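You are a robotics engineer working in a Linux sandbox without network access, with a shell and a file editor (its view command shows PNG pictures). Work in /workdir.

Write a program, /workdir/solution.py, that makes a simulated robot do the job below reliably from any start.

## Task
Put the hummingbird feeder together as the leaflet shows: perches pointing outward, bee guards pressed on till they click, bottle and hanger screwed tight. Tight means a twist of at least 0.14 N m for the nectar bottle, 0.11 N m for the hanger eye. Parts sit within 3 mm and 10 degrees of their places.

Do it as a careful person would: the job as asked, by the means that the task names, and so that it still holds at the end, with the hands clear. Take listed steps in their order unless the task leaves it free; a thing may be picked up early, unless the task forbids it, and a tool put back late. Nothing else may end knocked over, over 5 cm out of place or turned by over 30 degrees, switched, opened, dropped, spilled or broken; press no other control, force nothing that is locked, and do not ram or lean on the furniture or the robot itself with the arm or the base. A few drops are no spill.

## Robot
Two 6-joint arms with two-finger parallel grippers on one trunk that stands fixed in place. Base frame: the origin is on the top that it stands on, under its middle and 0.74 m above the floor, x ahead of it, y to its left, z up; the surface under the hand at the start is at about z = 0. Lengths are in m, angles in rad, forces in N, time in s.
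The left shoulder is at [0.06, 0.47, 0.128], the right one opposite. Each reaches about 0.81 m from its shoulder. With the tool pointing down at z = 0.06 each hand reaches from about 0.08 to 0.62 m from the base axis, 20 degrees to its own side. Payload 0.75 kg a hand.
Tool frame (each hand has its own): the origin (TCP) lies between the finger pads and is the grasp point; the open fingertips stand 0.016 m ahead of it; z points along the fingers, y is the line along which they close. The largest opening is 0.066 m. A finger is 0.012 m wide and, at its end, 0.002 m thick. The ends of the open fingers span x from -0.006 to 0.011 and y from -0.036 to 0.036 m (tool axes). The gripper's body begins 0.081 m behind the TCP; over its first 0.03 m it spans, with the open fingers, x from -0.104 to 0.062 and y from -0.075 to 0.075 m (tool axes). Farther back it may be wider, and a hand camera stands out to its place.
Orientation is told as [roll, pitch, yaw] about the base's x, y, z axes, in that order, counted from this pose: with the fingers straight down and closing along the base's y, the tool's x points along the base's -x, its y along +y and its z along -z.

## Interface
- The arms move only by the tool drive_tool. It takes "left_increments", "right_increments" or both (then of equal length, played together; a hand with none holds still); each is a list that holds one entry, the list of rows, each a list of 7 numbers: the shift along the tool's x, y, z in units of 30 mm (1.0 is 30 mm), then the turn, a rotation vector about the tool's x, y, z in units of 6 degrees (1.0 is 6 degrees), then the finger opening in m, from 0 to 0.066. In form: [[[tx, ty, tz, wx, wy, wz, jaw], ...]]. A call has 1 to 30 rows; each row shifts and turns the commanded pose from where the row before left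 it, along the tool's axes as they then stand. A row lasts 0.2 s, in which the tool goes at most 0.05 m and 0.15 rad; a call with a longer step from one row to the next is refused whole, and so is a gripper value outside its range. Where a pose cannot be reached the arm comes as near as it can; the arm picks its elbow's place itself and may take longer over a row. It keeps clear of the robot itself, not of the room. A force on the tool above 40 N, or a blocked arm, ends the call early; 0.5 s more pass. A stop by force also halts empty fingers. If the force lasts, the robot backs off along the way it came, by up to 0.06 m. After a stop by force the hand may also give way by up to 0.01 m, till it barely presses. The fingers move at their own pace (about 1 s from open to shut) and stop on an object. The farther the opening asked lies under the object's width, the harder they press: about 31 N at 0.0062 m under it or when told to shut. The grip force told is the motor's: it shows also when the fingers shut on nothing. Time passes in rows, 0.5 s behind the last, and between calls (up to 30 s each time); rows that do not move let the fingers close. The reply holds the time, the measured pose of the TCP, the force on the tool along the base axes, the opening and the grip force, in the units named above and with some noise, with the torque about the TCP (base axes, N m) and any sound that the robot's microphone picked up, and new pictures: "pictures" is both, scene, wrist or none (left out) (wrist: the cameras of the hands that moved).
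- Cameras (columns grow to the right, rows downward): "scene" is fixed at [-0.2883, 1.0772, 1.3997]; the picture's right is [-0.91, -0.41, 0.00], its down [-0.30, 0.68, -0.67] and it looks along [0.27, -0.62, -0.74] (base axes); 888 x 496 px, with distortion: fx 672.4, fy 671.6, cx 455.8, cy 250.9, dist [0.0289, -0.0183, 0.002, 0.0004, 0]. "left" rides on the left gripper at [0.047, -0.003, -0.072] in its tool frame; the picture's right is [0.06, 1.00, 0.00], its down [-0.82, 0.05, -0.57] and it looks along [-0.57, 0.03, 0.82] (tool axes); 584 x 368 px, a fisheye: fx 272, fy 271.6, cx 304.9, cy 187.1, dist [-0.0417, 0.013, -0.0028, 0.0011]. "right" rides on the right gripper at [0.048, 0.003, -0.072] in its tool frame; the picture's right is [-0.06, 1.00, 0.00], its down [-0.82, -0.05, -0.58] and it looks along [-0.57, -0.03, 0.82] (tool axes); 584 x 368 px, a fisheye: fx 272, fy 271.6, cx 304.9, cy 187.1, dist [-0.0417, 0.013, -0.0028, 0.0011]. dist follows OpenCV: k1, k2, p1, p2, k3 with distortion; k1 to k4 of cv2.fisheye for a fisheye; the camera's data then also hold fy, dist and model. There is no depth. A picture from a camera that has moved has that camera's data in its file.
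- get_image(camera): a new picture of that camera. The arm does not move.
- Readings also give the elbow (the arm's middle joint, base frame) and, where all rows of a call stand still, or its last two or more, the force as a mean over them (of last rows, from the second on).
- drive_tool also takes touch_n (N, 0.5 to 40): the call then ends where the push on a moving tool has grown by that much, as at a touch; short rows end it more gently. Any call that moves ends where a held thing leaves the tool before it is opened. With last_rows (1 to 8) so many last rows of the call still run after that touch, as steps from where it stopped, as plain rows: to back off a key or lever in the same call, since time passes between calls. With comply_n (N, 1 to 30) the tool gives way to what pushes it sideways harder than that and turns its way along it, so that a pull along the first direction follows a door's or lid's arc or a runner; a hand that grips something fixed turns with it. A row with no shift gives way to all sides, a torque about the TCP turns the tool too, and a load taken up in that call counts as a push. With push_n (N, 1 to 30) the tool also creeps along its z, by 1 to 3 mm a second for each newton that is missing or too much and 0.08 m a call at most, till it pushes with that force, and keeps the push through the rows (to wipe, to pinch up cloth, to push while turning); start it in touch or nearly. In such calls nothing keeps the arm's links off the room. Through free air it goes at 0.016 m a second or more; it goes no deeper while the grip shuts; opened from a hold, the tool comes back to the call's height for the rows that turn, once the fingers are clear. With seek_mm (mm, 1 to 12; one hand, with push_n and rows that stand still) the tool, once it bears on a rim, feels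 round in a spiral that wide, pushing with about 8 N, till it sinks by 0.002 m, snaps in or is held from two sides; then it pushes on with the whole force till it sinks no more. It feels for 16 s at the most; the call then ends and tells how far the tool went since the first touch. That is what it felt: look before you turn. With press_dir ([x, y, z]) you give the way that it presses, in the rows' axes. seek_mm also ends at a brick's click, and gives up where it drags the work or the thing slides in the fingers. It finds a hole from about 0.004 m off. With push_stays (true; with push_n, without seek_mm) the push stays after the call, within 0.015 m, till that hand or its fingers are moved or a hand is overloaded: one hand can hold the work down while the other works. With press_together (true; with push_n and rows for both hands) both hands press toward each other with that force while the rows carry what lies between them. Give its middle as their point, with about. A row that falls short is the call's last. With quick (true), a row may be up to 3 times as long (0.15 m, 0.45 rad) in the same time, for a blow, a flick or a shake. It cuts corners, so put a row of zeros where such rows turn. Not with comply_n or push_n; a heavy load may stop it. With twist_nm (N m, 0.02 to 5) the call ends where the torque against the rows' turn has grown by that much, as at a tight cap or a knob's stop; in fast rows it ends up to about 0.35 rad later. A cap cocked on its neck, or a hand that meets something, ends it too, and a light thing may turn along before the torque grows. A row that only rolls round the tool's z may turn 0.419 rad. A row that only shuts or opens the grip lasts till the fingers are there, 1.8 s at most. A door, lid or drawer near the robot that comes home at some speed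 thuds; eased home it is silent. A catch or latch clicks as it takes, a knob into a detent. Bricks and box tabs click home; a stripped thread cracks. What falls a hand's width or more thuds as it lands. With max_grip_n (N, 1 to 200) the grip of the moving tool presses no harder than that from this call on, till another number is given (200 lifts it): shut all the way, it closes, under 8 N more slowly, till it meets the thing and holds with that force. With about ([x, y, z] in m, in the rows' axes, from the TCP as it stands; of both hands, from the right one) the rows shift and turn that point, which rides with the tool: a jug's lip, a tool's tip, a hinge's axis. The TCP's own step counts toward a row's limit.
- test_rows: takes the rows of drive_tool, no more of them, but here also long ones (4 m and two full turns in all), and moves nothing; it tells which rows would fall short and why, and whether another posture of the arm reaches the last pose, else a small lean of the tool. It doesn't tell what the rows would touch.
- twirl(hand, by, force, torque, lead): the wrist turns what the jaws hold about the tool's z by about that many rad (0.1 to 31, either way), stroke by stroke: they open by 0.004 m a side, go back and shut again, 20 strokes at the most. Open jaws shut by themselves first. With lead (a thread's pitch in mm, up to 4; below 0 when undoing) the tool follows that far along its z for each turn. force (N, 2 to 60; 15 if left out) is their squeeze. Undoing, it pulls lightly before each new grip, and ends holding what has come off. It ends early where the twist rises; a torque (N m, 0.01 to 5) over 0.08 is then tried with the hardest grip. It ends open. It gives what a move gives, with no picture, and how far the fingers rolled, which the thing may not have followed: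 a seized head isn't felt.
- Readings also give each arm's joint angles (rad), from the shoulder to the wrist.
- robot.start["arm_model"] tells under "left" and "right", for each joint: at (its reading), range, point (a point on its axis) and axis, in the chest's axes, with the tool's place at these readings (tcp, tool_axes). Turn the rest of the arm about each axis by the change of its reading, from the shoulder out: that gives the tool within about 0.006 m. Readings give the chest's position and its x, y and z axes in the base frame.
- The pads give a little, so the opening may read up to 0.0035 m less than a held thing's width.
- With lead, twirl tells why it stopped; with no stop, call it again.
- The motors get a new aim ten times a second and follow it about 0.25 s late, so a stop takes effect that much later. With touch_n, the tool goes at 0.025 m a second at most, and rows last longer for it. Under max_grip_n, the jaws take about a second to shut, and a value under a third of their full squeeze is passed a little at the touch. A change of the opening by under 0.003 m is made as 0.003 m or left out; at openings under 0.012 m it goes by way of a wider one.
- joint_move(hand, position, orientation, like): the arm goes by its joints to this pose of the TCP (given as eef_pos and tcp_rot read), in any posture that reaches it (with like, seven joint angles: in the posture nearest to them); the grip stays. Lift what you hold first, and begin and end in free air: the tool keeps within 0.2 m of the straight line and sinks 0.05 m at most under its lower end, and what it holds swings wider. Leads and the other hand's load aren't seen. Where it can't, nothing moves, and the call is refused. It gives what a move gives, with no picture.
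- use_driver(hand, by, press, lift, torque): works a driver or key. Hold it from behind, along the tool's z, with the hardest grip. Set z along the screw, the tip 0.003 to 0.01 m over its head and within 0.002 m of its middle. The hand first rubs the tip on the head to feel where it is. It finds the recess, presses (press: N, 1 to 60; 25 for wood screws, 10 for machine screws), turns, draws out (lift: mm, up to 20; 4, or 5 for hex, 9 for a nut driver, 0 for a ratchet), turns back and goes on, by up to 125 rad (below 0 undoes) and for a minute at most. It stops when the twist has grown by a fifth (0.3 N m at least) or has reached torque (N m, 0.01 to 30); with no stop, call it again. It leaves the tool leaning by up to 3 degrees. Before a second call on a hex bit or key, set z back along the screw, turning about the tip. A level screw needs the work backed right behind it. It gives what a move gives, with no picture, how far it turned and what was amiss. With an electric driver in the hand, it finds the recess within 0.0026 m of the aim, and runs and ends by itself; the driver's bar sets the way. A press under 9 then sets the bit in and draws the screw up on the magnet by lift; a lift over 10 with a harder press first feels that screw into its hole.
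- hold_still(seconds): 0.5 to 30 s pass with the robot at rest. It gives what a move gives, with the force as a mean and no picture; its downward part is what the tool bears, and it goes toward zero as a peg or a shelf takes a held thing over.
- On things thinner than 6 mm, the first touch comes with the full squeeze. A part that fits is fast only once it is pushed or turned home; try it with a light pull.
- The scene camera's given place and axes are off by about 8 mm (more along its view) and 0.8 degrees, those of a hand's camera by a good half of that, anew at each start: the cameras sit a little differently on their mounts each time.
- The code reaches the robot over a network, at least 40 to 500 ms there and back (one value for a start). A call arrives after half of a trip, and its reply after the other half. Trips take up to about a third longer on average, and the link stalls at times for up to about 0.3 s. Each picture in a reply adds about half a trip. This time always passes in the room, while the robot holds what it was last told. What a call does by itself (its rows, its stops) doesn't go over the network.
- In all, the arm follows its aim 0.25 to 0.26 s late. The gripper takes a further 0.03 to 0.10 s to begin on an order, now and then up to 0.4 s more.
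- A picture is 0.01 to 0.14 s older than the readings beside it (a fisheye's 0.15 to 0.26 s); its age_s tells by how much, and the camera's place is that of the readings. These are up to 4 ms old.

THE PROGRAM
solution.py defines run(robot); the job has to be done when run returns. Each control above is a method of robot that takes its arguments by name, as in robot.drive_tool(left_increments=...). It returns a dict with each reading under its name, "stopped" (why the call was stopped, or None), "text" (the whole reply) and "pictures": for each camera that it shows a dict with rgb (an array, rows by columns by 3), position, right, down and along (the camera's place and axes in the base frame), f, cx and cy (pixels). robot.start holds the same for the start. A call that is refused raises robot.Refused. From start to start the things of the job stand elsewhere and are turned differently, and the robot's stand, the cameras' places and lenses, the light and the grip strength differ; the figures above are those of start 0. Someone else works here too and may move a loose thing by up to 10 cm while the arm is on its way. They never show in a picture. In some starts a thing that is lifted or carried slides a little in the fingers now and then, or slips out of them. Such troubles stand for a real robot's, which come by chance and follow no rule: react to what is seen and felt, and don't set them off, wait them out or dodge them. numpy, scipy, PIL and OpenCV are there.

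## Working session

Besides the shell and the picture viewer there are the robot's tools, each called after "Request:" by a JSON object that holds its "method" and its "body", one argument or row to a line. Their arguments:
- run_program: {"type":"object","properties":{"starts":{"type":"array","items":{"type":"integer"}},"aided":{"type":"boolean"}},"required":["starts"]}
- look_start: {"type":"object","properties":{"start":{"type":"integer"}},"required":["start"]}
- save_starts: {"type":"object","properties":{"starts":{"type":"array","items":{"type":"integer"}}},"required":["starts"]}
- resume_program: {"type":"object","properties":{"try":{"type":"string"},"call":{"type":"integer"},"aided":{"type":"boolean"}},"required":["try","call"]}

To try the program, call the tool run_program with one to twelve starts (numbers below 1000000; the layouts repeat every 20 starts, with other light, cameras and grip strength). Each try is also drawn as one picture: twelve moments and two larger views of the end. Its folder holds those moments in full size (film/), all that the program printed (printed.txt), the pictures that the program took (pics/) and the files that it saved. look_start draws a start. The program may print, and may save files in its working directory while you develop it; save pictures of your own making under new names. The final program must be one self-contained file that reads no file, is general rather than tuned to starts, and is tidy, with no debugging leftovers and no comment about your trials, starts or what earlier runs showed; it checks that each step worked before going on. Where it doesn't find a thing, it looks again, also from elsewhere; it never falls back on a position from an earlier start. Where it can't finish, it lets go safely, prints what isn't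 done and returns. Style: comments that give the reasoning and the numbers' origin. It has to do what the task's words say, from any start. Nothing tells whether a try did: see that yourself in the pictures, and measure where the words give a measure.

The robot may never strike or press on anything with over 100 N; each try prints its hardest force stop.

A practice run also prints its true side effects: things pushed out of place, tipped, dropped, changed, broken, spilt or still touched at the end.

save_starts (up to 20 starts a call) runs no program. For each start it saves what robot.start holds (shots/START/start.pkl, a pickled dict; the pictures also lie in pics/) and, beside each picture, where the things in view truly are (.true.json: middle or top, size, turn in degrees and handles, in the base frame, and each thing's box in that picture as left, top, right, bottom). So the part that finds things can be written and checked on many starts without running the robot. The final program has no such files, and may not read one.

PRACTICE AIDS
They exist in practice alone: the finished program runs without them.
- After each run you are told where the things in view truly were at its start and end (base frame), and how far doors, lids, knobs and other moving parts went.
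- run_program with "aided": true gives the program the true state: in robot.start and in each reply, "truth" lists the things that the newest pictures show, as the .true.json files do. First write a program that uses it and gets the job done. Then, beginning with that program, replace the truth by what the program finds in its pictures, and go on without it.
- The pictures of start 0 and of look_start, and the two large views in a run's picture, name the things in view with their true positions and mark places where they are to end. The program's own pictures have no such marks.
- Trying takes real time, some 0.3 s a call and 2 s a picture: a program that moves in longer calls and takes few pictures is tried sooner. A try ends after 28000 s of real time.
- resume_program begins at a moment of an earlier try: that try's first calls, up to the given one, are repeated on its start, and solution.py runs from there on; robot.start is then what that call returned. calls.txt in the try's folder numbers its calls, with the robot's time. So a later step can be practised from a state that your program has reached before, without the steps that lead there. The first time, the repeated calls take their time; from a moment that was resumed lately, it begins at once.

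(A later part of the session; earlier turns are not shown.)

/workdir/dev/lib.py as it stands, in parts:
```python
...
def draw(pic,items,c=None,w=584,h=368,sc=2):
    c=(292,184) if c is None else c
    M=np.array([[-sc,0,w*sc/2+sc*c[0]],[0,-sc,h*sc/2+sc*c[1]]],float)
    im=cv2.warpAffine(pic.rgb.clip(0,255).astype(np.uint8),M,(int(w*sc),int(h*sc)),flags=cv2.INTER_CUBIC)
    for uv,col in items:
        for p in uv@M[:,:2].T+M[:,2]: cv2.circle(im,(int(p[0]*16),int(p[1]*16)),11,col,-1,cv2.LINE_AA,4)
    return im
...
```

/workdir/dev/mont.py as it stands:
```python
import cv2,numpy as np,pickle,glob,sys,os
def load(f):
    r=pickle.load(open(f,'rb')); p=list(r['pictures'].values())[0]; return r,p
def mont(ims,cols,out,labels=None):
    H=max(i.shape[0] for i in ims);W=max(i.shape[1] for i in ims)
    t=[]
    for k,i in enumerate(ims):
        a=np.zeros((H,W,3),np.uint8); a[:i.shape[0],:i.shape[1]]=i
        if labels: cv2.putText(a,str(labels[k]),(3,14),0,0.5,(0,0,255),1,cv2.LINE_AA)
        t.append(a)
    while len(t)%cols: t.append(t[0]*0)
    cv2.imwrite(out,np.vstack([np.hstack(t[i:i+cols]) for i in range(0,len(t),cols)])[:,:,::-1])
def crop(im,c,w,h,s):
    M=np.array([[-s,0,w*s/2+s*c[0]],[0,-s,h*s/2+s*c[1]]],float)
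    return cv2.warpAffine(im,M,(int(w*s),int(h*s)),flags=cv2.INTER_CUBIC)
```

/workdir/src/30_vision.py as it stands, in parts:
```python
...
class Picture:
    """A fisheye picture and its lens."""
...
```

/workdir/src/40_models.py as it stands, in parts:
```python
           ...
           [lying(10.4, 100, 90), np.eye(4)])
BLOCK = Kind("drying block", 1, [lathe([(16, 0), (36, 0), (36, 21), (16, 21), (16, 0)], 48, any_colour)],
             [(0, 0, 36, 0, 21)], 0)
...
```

```bash
cd /workdir && cat src/55_view.py src/60_arm.py dev/lib.py dev/build.sh dev/t18.py dev/e1.py
```

```text
# ---------------------------------------------------------------------------
# Finding things in a picture.
# ---------------------------------------------------------------------------

# Standard deviations (base axes) for a thing that rests on the table. The
# height is left somewhat free, as the calibration is less good far from the basin.
ON_TABLE = np.r_[8 * MM, 8 * MM, 2 * MM, 0.008, 0.008, 0.3]
# The same before the calibration, when the camera may be off by 6 degrees.
UNCALIBRATED = np.r_[[20 * MM] * 3, 0.1, 0.1, 0.3]


class View:
    """A picture with the readings that belong to it."""

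    def __init__(self, arm, data):
        self.hand, self.calibration = arm.hand, arm.calibration
        self.picture, self.read, self.fingers = Picture(data), arm.read, fingers_mesh(arm.opening)

    @property
    def camera(self):
        return self.calibration.camera(self.hand, self.read)

    @property
    def tool(self):
        return forward(self.hand, self.read + self.calibration.zeros(self.hand))

    def pixels(self, points):
        return self.picture.project(apply(inv(self.camera), points))

    def ground(self, pixels, height):
        """Where the rays through these pixels meet that height."""
        camera = self.camera
        rays = self.picture.rays(pixels) @ camera[:3, :3].T
        return camera[:3, 3] + rays * ((height - camera[2, 3]) / np.minimum(rays[..., 2:], -0.05))

    def covers(self, things):
        """The fingers and these things as meshes in the camera frame."""
        to_camera = inv(self.camera)
        return ([(self.fingers, inv(self.calibration.mount(self.hand)))]
                + [(thing.kind.mesh, to_camera @ thing.pose) for thing in things])

    def sees(self, points, things=()):
        """Which points are in the picture and not hidden by fingers or things."""
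        local = apply(inv(self.camera), points)
        seen = self.picture.inside(self.picture.project(local)) & (local[:, 2] > 0.02)
        for mesh, pose in self.covers(things):
            distance = norm(local[seen])
            seen[seen] = mesh.depth(pose, local[seen] / distance[:, None]) > distance
        return seen

    def fit(self, kind, guess, spread, things=(), axes=np.eye(4), **options):
        """Refine a pose given in the base frame; spread is told in those axes."""
        fit = Fit(kind.mesh, self.picture, inv(self.camera) @ guess, spread, self.covers(things),
                  axes=inv(guess) @ axes, **options)
        fit.place = self.camera @ fit.pose
        return fit

    def agreement(self, kind, pixels):
        """Which of the kind's cloud points, seen at these pixels, have its colours."""
        agrees = np.zeros(pixels.shape[:-1], bool)
        for k, colour in enumerate(kind.mesh.colours):
            own = kind.cloud_solid == k
            agrees[..., own] = self.picture.pick(self.picture.mask(colour), pixels[..., own, :])
        return agrees

    def blobs(self, kind):
        """The boxes (middle, size) of patches that have the kind's colour and
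        lie on the wood, unlike those printed on the leaflet."""
        mask = self.picture.mask(shade if kind is BLOCK else kind.colour)
        _, labels, stats, _ = cv2.connectedComponentsWithStats(mask.astype(np.uint8))
        for label, (left, top, width, height, area) in enumerate(stats):
            size = np.array([width, height])
            middle = (left, top) + (size - 1) / 2
            spot = self.ground(middle, 0.01)
            if label == 0 or area < 25 or not (-0.05 < spot[0] < 0.75 and abs(spot[1]) < 0.75):
                continue
            rim = middle + (size / 2 + 4) * [(np.cos(a), np.sin(a)) for a in np.arange(24) * np.pi / 12] * 1.2
            if self.picture.pick(self.picture.mask(wood), rim).mean() > 0.4:
                yield middle, size

    def locate(self, kind, blob, rests, spread=ON_TABLE, things=()):
        """The best fit of the kind to a blob, or None: each rest is tried at
        every yaw with its box on the blob's, and the best few are refined."""
        middle, size = blob
        shown = np.array([colour is kind.colour for colour in kind.mesh.colours])[kind.cloud_solid]
        if kind is BLOCK:
            shown = (norm(kind.cloud[:, :2]) < 20 * MM) & (kind.cloud[:, 2] > 17 * MM)
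        guesses = []
        for rest in rests:
            height = apply(rest, kind.cloud[shown])[:, 2].mean()
            spot = self.ground(middle, height)
            period = kind.period if abs(rest[2, 2]) > 0.99 else 2 * np.pi
            poses = np.array([on_table(*spot[:2], yaw) @ rest for yaw in np.arange(0, period + 1e-3, 7.5 * DEG)])
            for _ in range(3):
                pixels = self.pixels(kind.cloud @ poses[:, :3, :3].transpose(0, 2, 1) + poses[:, None, :3, 3])
                low, high = pixels[:, shown].min(1), pixels[:, shown].max(1)
                poses[:, :3, 3] += spot - self.ground((low + high) / 2, height)
            off = (np.abs(high - low - size) / (size + 6)).max(1)
            score = np.where(off < 0.3, self.agreement(kind, pixels).mean(1) - off, -1)
            guesses += [poses[k] for k in np.argsort(-score)[:2] if score[k] > 0.3]
        reach = np.clip(size.max() / 8, 3, 10)
        fits = [self.fit(kind, guess, spread, things, reaches=np.geomspace(reach, 2, 5)) for guess in guesses]
        return max(fits, key=lambda fit: fit.share + fit.inner / 2, default=None)


# ---------------------------------------------------------------------------
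# One arm. All poses and joint angles here are true ones; the calibration's
# zeros and the joints' slack are added only when rows are made of them.
# ---------------------------------------------------------------------------

# A joint stays put till its aim is this far ahead of it (friction over
# stiffness), so the aim is led by as much in the way that the joint moves.
SLACK = np.array([0.0045, 0.012, 0.007, 0.002, 0.003, 0.004])
# How far each joint sags (rad) per metre of lever; fitted to the readings.
WRIST_SAG = np.array([0, 0.04, 0.025, 0, 0, 0])
HAND_SAG = np.array([0, 0, 0, 0.116, 0.03, 0])
HAND_WEIGHT = np.array([-0.02, 0, -0.1])


class Arm:
    def __init__(self, robot, hand, calibration):
        self.robot, self.hand, self.calibration = robot, hand, calibration
        self.note(robot.start)
        self.jaw = WIDEST
        self.goal = self.q          # where the arm was last sent
        self.aim = None             # the commanded pose; None while it is not known exactly
        self.way = np.zeros(6)      # the sense in which each joint last moved
        self.bias = np.zeros(6)     # the sag that is left, learnt from the readings
        self.held = None

    def note(self, reply):
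        self.reply = reply
        self.read = reading(reply, self.hand)
        self.opening = reply[self.hand + "_opening"]

    @property
    def q(self):
        return self.read + self.calibration.zeros(self.hand)

    @property
    def tool(self):
        return forward(self.hand, self.q)

    def command_for(self, q):
        # The sag grows with the levers of the wrist and of the hand.
        points, axes = joint_axes(self.hand, q)
        wrist, hand = (np.cross(axes, point - points)[:, 2]
                       for point in (points[4], apply(forward(self.hand, q), HAND_WEIGHT)))
        sag = WRIST_SAG * wrist + HAND_SAG * hand
        return q - self.calibration.zeros(self.hand) + sag + self.bias + SLACK * self.way

    def call(self, control, **arguments):
        self.note(getattr(self.robot, control)(**arguments))
        return self.reply

    def anchor(self):
        """Rows are steps from the commanded pose, which the robot does not
        tell; a joint move to where the arm is makes it known."""
        self.way[:] = 0
        q = self.command_for(self.goal)
        self.aim = forward(self.hand, q)
        angles = Rotation.from_matrix((self.aim @ DOWN)[:3, :3]).as_euler("xyz")
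        self.call("joint_move", hand=self.hand, position=self.aim[:3, 3].tolist(),
                  orientation=angles.tolist(), like=np.insert(q, 2, 0).tolist())

    def rows(self, start, poses):
        steps = [untwist(inv(A) @ B) for A, B in zip([start] + poses, poses)]
        return [(step / np.repeat([0.03, 6 * DEG], 3)).tolist() + [self.jaw] for step in steps]

    def follow(self, path, look=False, rest=0, **options):
        """Go through the joint angles in path, one row each (more if a step
        is too long for a row). With look, the last reply brings a picture."""
        poses = [self.aim]
        for q in path:
            moved = q - self.goal
            self.way = np.where(np.abs(moved) > 1e-4, np.sign(moved), self.way)
            self.goal, pose = q, forward(self.hand, self.command_for(q))
            step = untwist(inv(poses[-1]) @ pose)
            count = int(max(norm(step[:3]) / 0.049, norm(step[3:]) / 0.148)) + 1
            poses += [between(poses[-1], pose, (k + 1) / count) for k in range(count)]
        # A picture is up to 0.26 s old, so the arm must have rested before it.
        poses += poses[-1:] * max(rest, 2 * look)
        for first in range(0, len(poses) - 1, 30):
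            part = poses[first + 1:first + 31]
            wanted = {"pictures": "wrist"} if look and first + 31 >= len(poses) else {}
            self.call("drive_tool", **{self.hand + "_increments": [self.rows(self.aim, part)]},
                      **wanted, **options)
            self.aim = part[-1]
            if self.reply["stopped"]:
                break
        return View(self, self.reply["pictures"][self.hand]) if look else None

    def line(self, T, step=0.02, start=None):
        """Joint angles along the straight line to the tool pose T."""
        start = forward(self.hand, self.goal) if start is None else start
        way = untwist(inv(start) @ T)
        count = int(max(norm(way[:3]) / step, norm(way[3:]) / 0.13)) + 1
        return inverse(self.hand, np.array([start @ twist(way * (k + 1) / count) for k in range(count)]))

    def sweep(self, a, b):
        """Joint angles from a to b, all joints evenly, in steps of one row."""
        poses = np.array([forward(self.hand, q) for q in np.linspace(a, b, 7)])
        steps = np.array([untwist(inv(A) @ B) for A, B in zip(poses, poses[1:])])
        count = int(6 * max(norm(steps[:, :3]).max() / 0.04, norm(steps[:, 3:]).max() / 0.135)) + 1
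        return np.linspace(a, b, count + 1)[1:]

    def approach(self, T, back=8 * MM):
        """A path that comes down on T with every joint moving, so that all
        lag alike each time and what is left can be learnt as bias."""
        end = inverse(self.hand, T)
        run = end - inverse(self.hand, shift(z=back) @ T)
        run = np.where(np.abs(run) > 0.004, run, np.where(run < -0.001, -0.004, 0.004))
        return np.array([end - run * share for share in (1, 1, 0.6, 0.3, 0.1, 0)])

    def look(self):
        return View(self, self.robot.get_image(camera=self.hand)["pictures"][self.hand])
import glob,pickle,sys,os,time
for _f in sorted(glob.glob('/workdir/src/[1-9]*.py')): exec(compile(open(_f).read(),_f,'exec'))
exec(open('/workdir/dev/mont.py').read())
np.set_printoptions(precision=2,suppress=True,linewidth=200)
def draw(pic,items,c=None,w=584,h=368,sc=2):
    c=(292,184) if c is None else c
    M=np.array([[-sc,0,w*sc/2+sc*c[0]],[0,-sc,h*sc/2+sc*c[1]]],float)
    im=cv2.warpAffine(pic.rgb.clip(0,255).astype(np.uint8),M,(int(w*sc),int(h*sc)),flags=cv2.INTER_CUBIC)
    for uv,col in items:
        for p in uv@M[:,:2].T+M[:,2]: cv2.circle(im,(int(p[0]*16),int(p[1]*16)),11,col,-1,cv2.LINE_AA,4)
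    return im
def drawfit(pic,f,w=200,h=160,sc=2):
    uv=f.line['pixels']; return draw(pic,[(uv[f.good],(0,255,0)),(uv[~f.good],(0,80,255))],(uv.max(0)+uv.min(0))/2,w,h,sc)
#!/bin/bash
# build.sh [extra files]: concatenates the modules (and dev extras) into solution.py
cd /workdir; cat src/[0-9]*.py "$@" > solution.py; python3 -m py_compile solution.py && wc -l solution.py
exec(open('/workdir/dev/lib.py').read())
NAMES={'feeder basin':BASIN,'nectar bottle':BOTTLE,'ant moat':MOAT,'feeder perch':PERCH,'feeder flower':FLOWER,'bee guard':GUARD,'hanger eye':EYE}
class FA: pass
def mkview(cal,h,r): a=FA(); a.hand,a.calibration,a.read,a.opening=h,cal,reading(r,h),r[h+'_opening']; return View(a,r['pictures'][h])
if __name__=='__main__':
  res={}; bad=[]; t0=time.time(); n=0
  for f in sorted(glob.glob('/workdir/runs/008*/data.pkl')):
    D=pickle.load(open(f,'rb')); cal=Calibration.__new__(Calibration); cal.errors,cal.seat=D['errors'],D['seat']
    for nm,h,r in D['shots'][::3]:
        v=mkview(cal,h,r); n+=1
        for k in KINDS:
            for b in v.blobs(k):
                F=v.locate(k,b,k.rests[:1])
                if F is None or F.count<8: continue
                c=apply(F.place,k.cloud).mean(0); T=[t['centre'] for t in r['truth'] if NAMES.get(t['name'],BLOCK) is k]
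                ok=min([norm(c[:2]-t[:2]) for t in T]+[1])<0.03 or (k is BLOCK and abs(c[0]-.33)<.02 and -.5<c[1]<-.3)
                res.setdefault((k.name,ok),[]).append(F.share)
                if (not ok and F.share>.45) or (ok and F.share<.6): bad.append((drawfit(v.picture,F,110,90,2.2),f'{k.name} {ok} {F.share:.2f}'))
  print((time.time()-t0)/n)
  for k in sorted(res): print(k,len(res[k]),np.percentile(res[k],[0,10,50,90,100]))
  print(len(bad)); bad=bad[::len(bad)//24+1]; mont([b[0] for b in bad],6,'pics/a.png',[b[1] for b in bad])

import pickle
def coarse_basin(m,pic,T,mask,rng=45):
    dt=np.minimum(cv2.distanceTransform(1-cv2.morphologyEx(mask.astype(np.uint8),cv2.MORPH_GRADIENT,np.ones((2,2))),cv2.DIST_L2,3),8)
    o=m.outline(pic,T,spacing=5); uv=o['pixels'][o['outer']]; c=uv.mean(0); best=(1e9,)
    for s in(0.85,0.9,0.95,1,1.05,1.1,1.16):
      for a in (-0.1,0,0.1):
        q=(uv-c)@turn('z',a)[:2,:2].T*s+c
        g=np.stack(np.meshgrid(*[np.arange(-rng,rng+1,2)]*2),-1).reshape(-1,1,2); z=np.round(q+g).astype(int)
        e=dt[z[...,1].clip(0,367),z[...,0].clip(0,583)].mean(1); k=e.argmin()
        if e[k]<best[0]: best=(e[k],q+g[k])
    X=o['points'][o['outer']]
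    from scipy.optimize import least_squares
    x=least_squares(lambda x:np.r_[(pic.project(apply(T@twist(x),X))-best[1]).ravel(),x[3:]*50],np.zeros(6)).x
    return T@twist(x)
def run(robot):
    cal=Calibration(robot.start); A={h:Arm(robot,h,cal) for h in HANDS}; rng=np.random.default_rng(1); log=[]; shots=[]
    truth={}
    for t in robot.start['truth']: truth.setdefault(t['name'],[]).append(t)
    m=basin_mesh(); b=truth['feeder basin'][0]; cal.places.append(np.r_[b['centre'][:2],b['yaw']*DEG])
    def go(a,T,look=False):
        cur=forward(a.hand,a.goal); up=lambda T:shift(z=max(0,0.13-T[2,3]))@T
        q1=inverse(a.hand,up(T)); p1=a.line(up(cur)); p2=a.sweep(p1[-1],q1); p3=a.line(T,start=up(T))
        v=a.follow(np.r_[p1,p2,p3],look=look); log.append((a.hand,a.read,a.command_for(a.goal),a.way.copy(),a.reply['stopped']))
        if a.reply['stopped'] or np.abs(a.q-a.goal).max()>0.06: print('DEV',a.reply['stopped'],(a.q-a.goal).round(3),a.reply['text'][:300])
        return v
    def park(a): go(a,shift(0.25,-0.5*SIDE[a.hand],0.25)@DOWN)
    def pose_for(a,c,dist,tilts,low,aimoff=0.0):
        for _ in range(3000):
            R=turn('z',rng.uniform(-np.pi,np.pi))@turn('y',rng.uniform(*tilts)*DEG)@turn('x',rng.uniform(-.2,.2))@DOWN; C=R@cal.mount(a.hand)
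            d=C[:3,2]*np.cos(aimoff)-C[:3,1]*np.sin(aimoff)
            T=frame(p=np.array(c)-rng.uniform(*dist)*d-C[:3,3])@R; q=inverse(a.hand,T)
            if not strain(q)<2.5 or not np.isfinite(strain(inverse(a.hand,shift(z=max(0,.13-T[2,3]))@T))): continue
            B=arm_balls(a.hand,q,finger_balls(WIDEST))
            if (B[:,2]-B[:,3]).min()<low or (B[:,0]+B[:,3]-B[:,2]*.5).max()>0.56 or (norm(B[:,:2])-B[:,3]).min()<.07 or (norm(B[:-7,:2]-SHOULDER[a.hand][:2])-B[:-7,3]).min()<.13: continue
            return T
    for a in A.values():
        a.anchor(); print('anchor lag',((a.command_for(a.goal)-a.read)*1e3).round()); park(a)
    for a in A.values():
        for k in range(12):
            T=pose_for(a,[*cal.places[-1][:2],.02],(.15,.2) if k%3 else (.25,.33),(-35,30),.07,0 if k%3 else .35); v=go(a,T,True)
            T=inv(v.camera)@on_table(*cal.places[-1])
            if k<3: T=coarse_basin(m,v.picture,T,red(v.picture.rgb)>.45)
            f=Fit(m,v.picture,T,[.02]*3+[.1]*3,[(v.fingers,inv(cal.mount(a.hand)))],(10,8,5,3,2,2))
            if f.share>.6: cal.add(a.hand,a.read,f); cal.solve()
            a.goal=a.goal+0; print(a.hand,k,round(f.share,2),end='; ')
            shots.append(('feeder basin',a.hand,a.reply))
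        park(a)
    print(cal.places,cal.errors)
    for name,ts in truth.items():
        if 'basin' in name: continue
        h,t=min(((h,t) for h in HANDS for t in ts),key=lambda o:abs(norm(np.array(o[1]['centre'][:2])-SHOULDER[o[0]][:2])-.36)); a=A[h]
        for k in range(7):
            big='bottle' in name and 'block' not in name
            T=pose_for(a,t['centre'],(.17,.22) if big else (.13,.17) if 'moat' in name or 'block' in name else (.115,.14),(-40,35),.07 if big else .035 if 'moat' in name or 'block' in name else .022,.25 if big else .05)
            if T is None: continue
            B=arm_balls(a.hand,inverse(a.hand,T),finger_balls(WIDEST))
            if any(((norm(B[:,:2]-u['centre'][:2])-B[:,3]<.095)&(B[:,2]-B[:,3]<.066)).any() for n in('feeder basin','nectar bottle') for u in truth.get(n,[])): continue
            v=go(a,T,True); shots.append((name,a.hand,a.reply))
        park(a)
    # repeatability of the approach
    for a in A.values():
        s=SIDE[a.hand]
        for T in (shift(.25,-s*.03,.085)@turn('z',s*1.)@DOWN,shift(.25,s*.06,.085)@turn('z',s*1.)@turn('y',-.35)@DOWN,shift(.35,-s*.3,.085)@turn('z',s*1.5)@turn('y',-.6)@DOWN):
            go(a,shift(z=.02)@T); out=[]
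            for k in range(6):
                a.follow(a.approach(T)); e=a.goal-a.q; out.append(((a.tool[:3,3]-T[:3,3])*1e3).round(1).tolist()); a.bias+=e*(1 if k==0 else .6)
            a.follow(a.line(shift(z=-.012)@T,.003)); out.append(((a.tool[:3,3]-T[:3,3])*1e3).round(1).tolist())
            a.follow(a.line(T,.003)); out.append(((a.tool[:3,3]-T[:3,3])*1e3).round(1).tolist())
            print(a.hand,out,(a.bias*1e3).round()); a.bias[:]=0
        if a.hand=='right': 
            v=go(a,shift(.47,-.12,.2)@turn('z',.3)@turn('y',-.35)@DOWN,True); shots.append(('leaflet',a.hand,a.reply))
        park(a)
    pickle.dump(dict(log=log,shots=shots,errors=cal.errors,seat=cal.seat,places=cal.places),open('data.pkl','wb'))
```

```bash
cd /workdir && timeout 550 python3 dev/t18.py
```

```text
0.5051813634593835
('ant moat', False) 1 [0.53 0.53 0.53 0.53 0.53]
('ant moat', np.True_) 36 [0.41 0.66 0.94 1.   1.  ]
('basin', np.True_) 35 [0.26 0.86 0.97 1.   1.  ]
('bee guard', np.True_) 106 [0.5  0.76 0.91 0.97 1.  ]
('drying block', np.False_) 99 [0.04 0.12 0.28 0.42 0.93]
('drying block', np.True_) 16 [0.32 0.35 0.73 0.84 0.84]
('flower', False) 1 [0.71 0.71 0.71 0.71 0.71]
('flower', np.True_) 88 [0.3  0.6  0.77 0.96 1.  ]
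('hanger eye', False) 19 [0.14 0.17 0.22 0.49 0.59]
('hanger eye', np.True_) 32 [0.55 0.73 0.93 1.   1.  ]
('nectar bottle', False) 1 [0.13 0.13 0.13 0.13 0.13]
('nectar bottle', np.True_) 18 [0.5  0.6  0.74 0.85 0.92]
('perch', False) 7 [0.11 0.13 0.16 0.63 0.91]
('perch', np.True_) 52 [0.18 0.76 0.93 1.   1.  ]
41
```

View /workdir/pics/a.png

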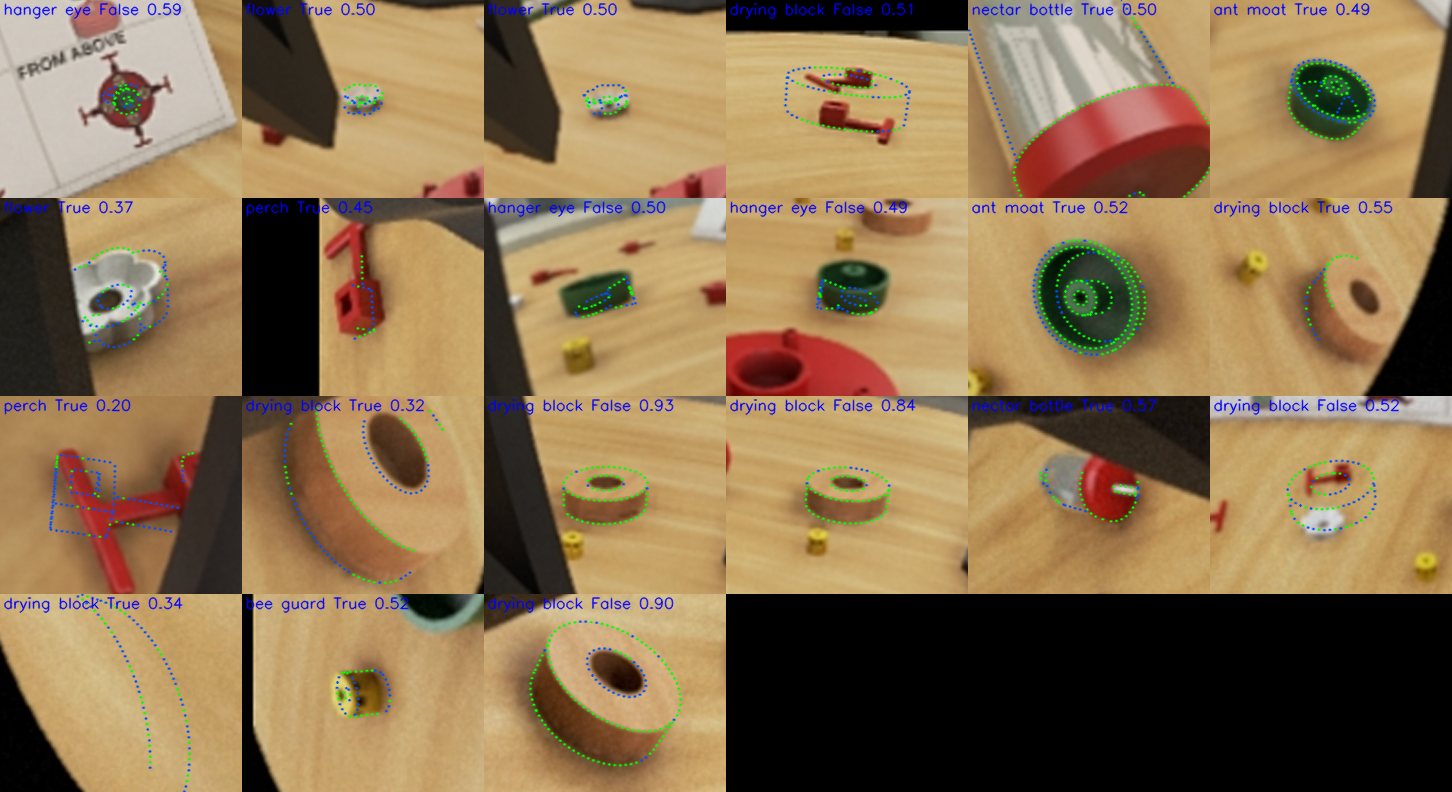

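```bash
cd /workdir && sed -i 's/lathe(\[(16, 0), (36, 0), (36, 21), (16, 21), (16, 0)\]/lathe([(14, 0), (36, 0), (36, 21), (14, 21), (14, 0)]/' src/40_models.py && cat > dev/t19.py <<'E'
exec(open('/workdir/dev/lib.py').read())
ims=[]
for f in sorted(glob.glob('/workdir/runs/008*/data.pkl'))[:2]:
    D=pickle.load(open(f,'rb'))
    for nm,h,r in D['shots']:
        if nm=='leaflet': ims.append(draw(Picture(r['pictures'][h]),[],None,584,368,1.35)); print(list(r.keys())); print(r['text'][:900])
mont(ims,2,'pics/a.png',['']*2)
E
python3 dev/t19.py | head -30
```

```text
['stopped', 'text', 'time_s', 'left_eef_pos', 'left_tcp_rot', 'left_wrist_force', 'left_mean force', 'left_wrist_torque', 'left_opening', 'left_grip_force', 'left_joint angles', 'left_elbow', 'right_eef_pos', 'right_tcp_rot', 'right_wrist_force', 'right_mean force', 'right_wrist_torque', 'right_opening', 'right_grip_force', 'right_joint angles', 'right_elbow', "right joints allow a turn about the tool's z of", 'chest position', 'chest axes', 'truth', 'pictures']
time_s: 551.6
left_eef_pos: [0.243, 0.5065, 0.2482]
left_tcp_rot: [0.07, 0.038, 0.051]
left_wrist_force: [0.2, -0.9, -4.0]
left_mean force: [0.2, -0.58, -3.75]
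left_wrist_torque: [-0.02, -0.12, -0.1]
left_opening: 0.0659
left_grip_force: 0.0
left_joint angles: [-0.12, -0.548, 0.0, 2.012, -0.073, 1.712, -0.08]
left_elbow: [-0.0451, 0.4567, 0.415]
right_eef_pos: [0.4642, -0.1222, 0.1809]
right_tcp_rot: [-0.03, -0.295, 0.373]
right_wrist_force: [-8.0, -7.7, -3.2]
right_mean force: [-7.28, -7.54, -2.97]
right_wrist_torque: [0.03, 0.04, 0.11]
right_opening: 0.0659
right_grip_force: 0.1
right_joint angles: [0.763, 0.438, 0.0, 1.141, -0.143, 1.304, 0.412]
right_elbow: [0.1911, -0.345, 0.374]
right joints allow a turn about the tool's z of: [2.618, -3.491]
chest position: [0.0001, -0.0002, 0.1281]
chest axes: [[1.0, 0.0, 0.0], [0.0, 1.0, 0.0], [0.0, 0.0, 1.0]]
['stopped', 'text', 'time_s', 'left_eef_pos', 'left_tcp_rot', 'left_wrist_force', 'left_mean force', 'left_wrist_torque', 'left_opening', 'left_grip_force', 'left_joint angles', 'left_elbow', 'right_eef_pos', 'right_tcp_rot', 'right_wrist_force', 'right_mean force', 'right_wrist_torque', 'right_opening', 'right_grip_force', 'right_joint angles', 'right_elbow', "right joints allow a turn about the tool's z of", 'chest position', 'chest axes', 'truth', 'pictures']
time_s: 564.1
left_eef_pos: [0.2503, 0.5035, 0.248]
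left_tcp_rot: [0.039, 0.012, 0.012]
left_wrist_force: [0.7, -0.7, -3.4]
left_mean force: [0.21, -1.0, -3.75]
left_wrist_torque: [0.07, -0.02, -0.03]
```

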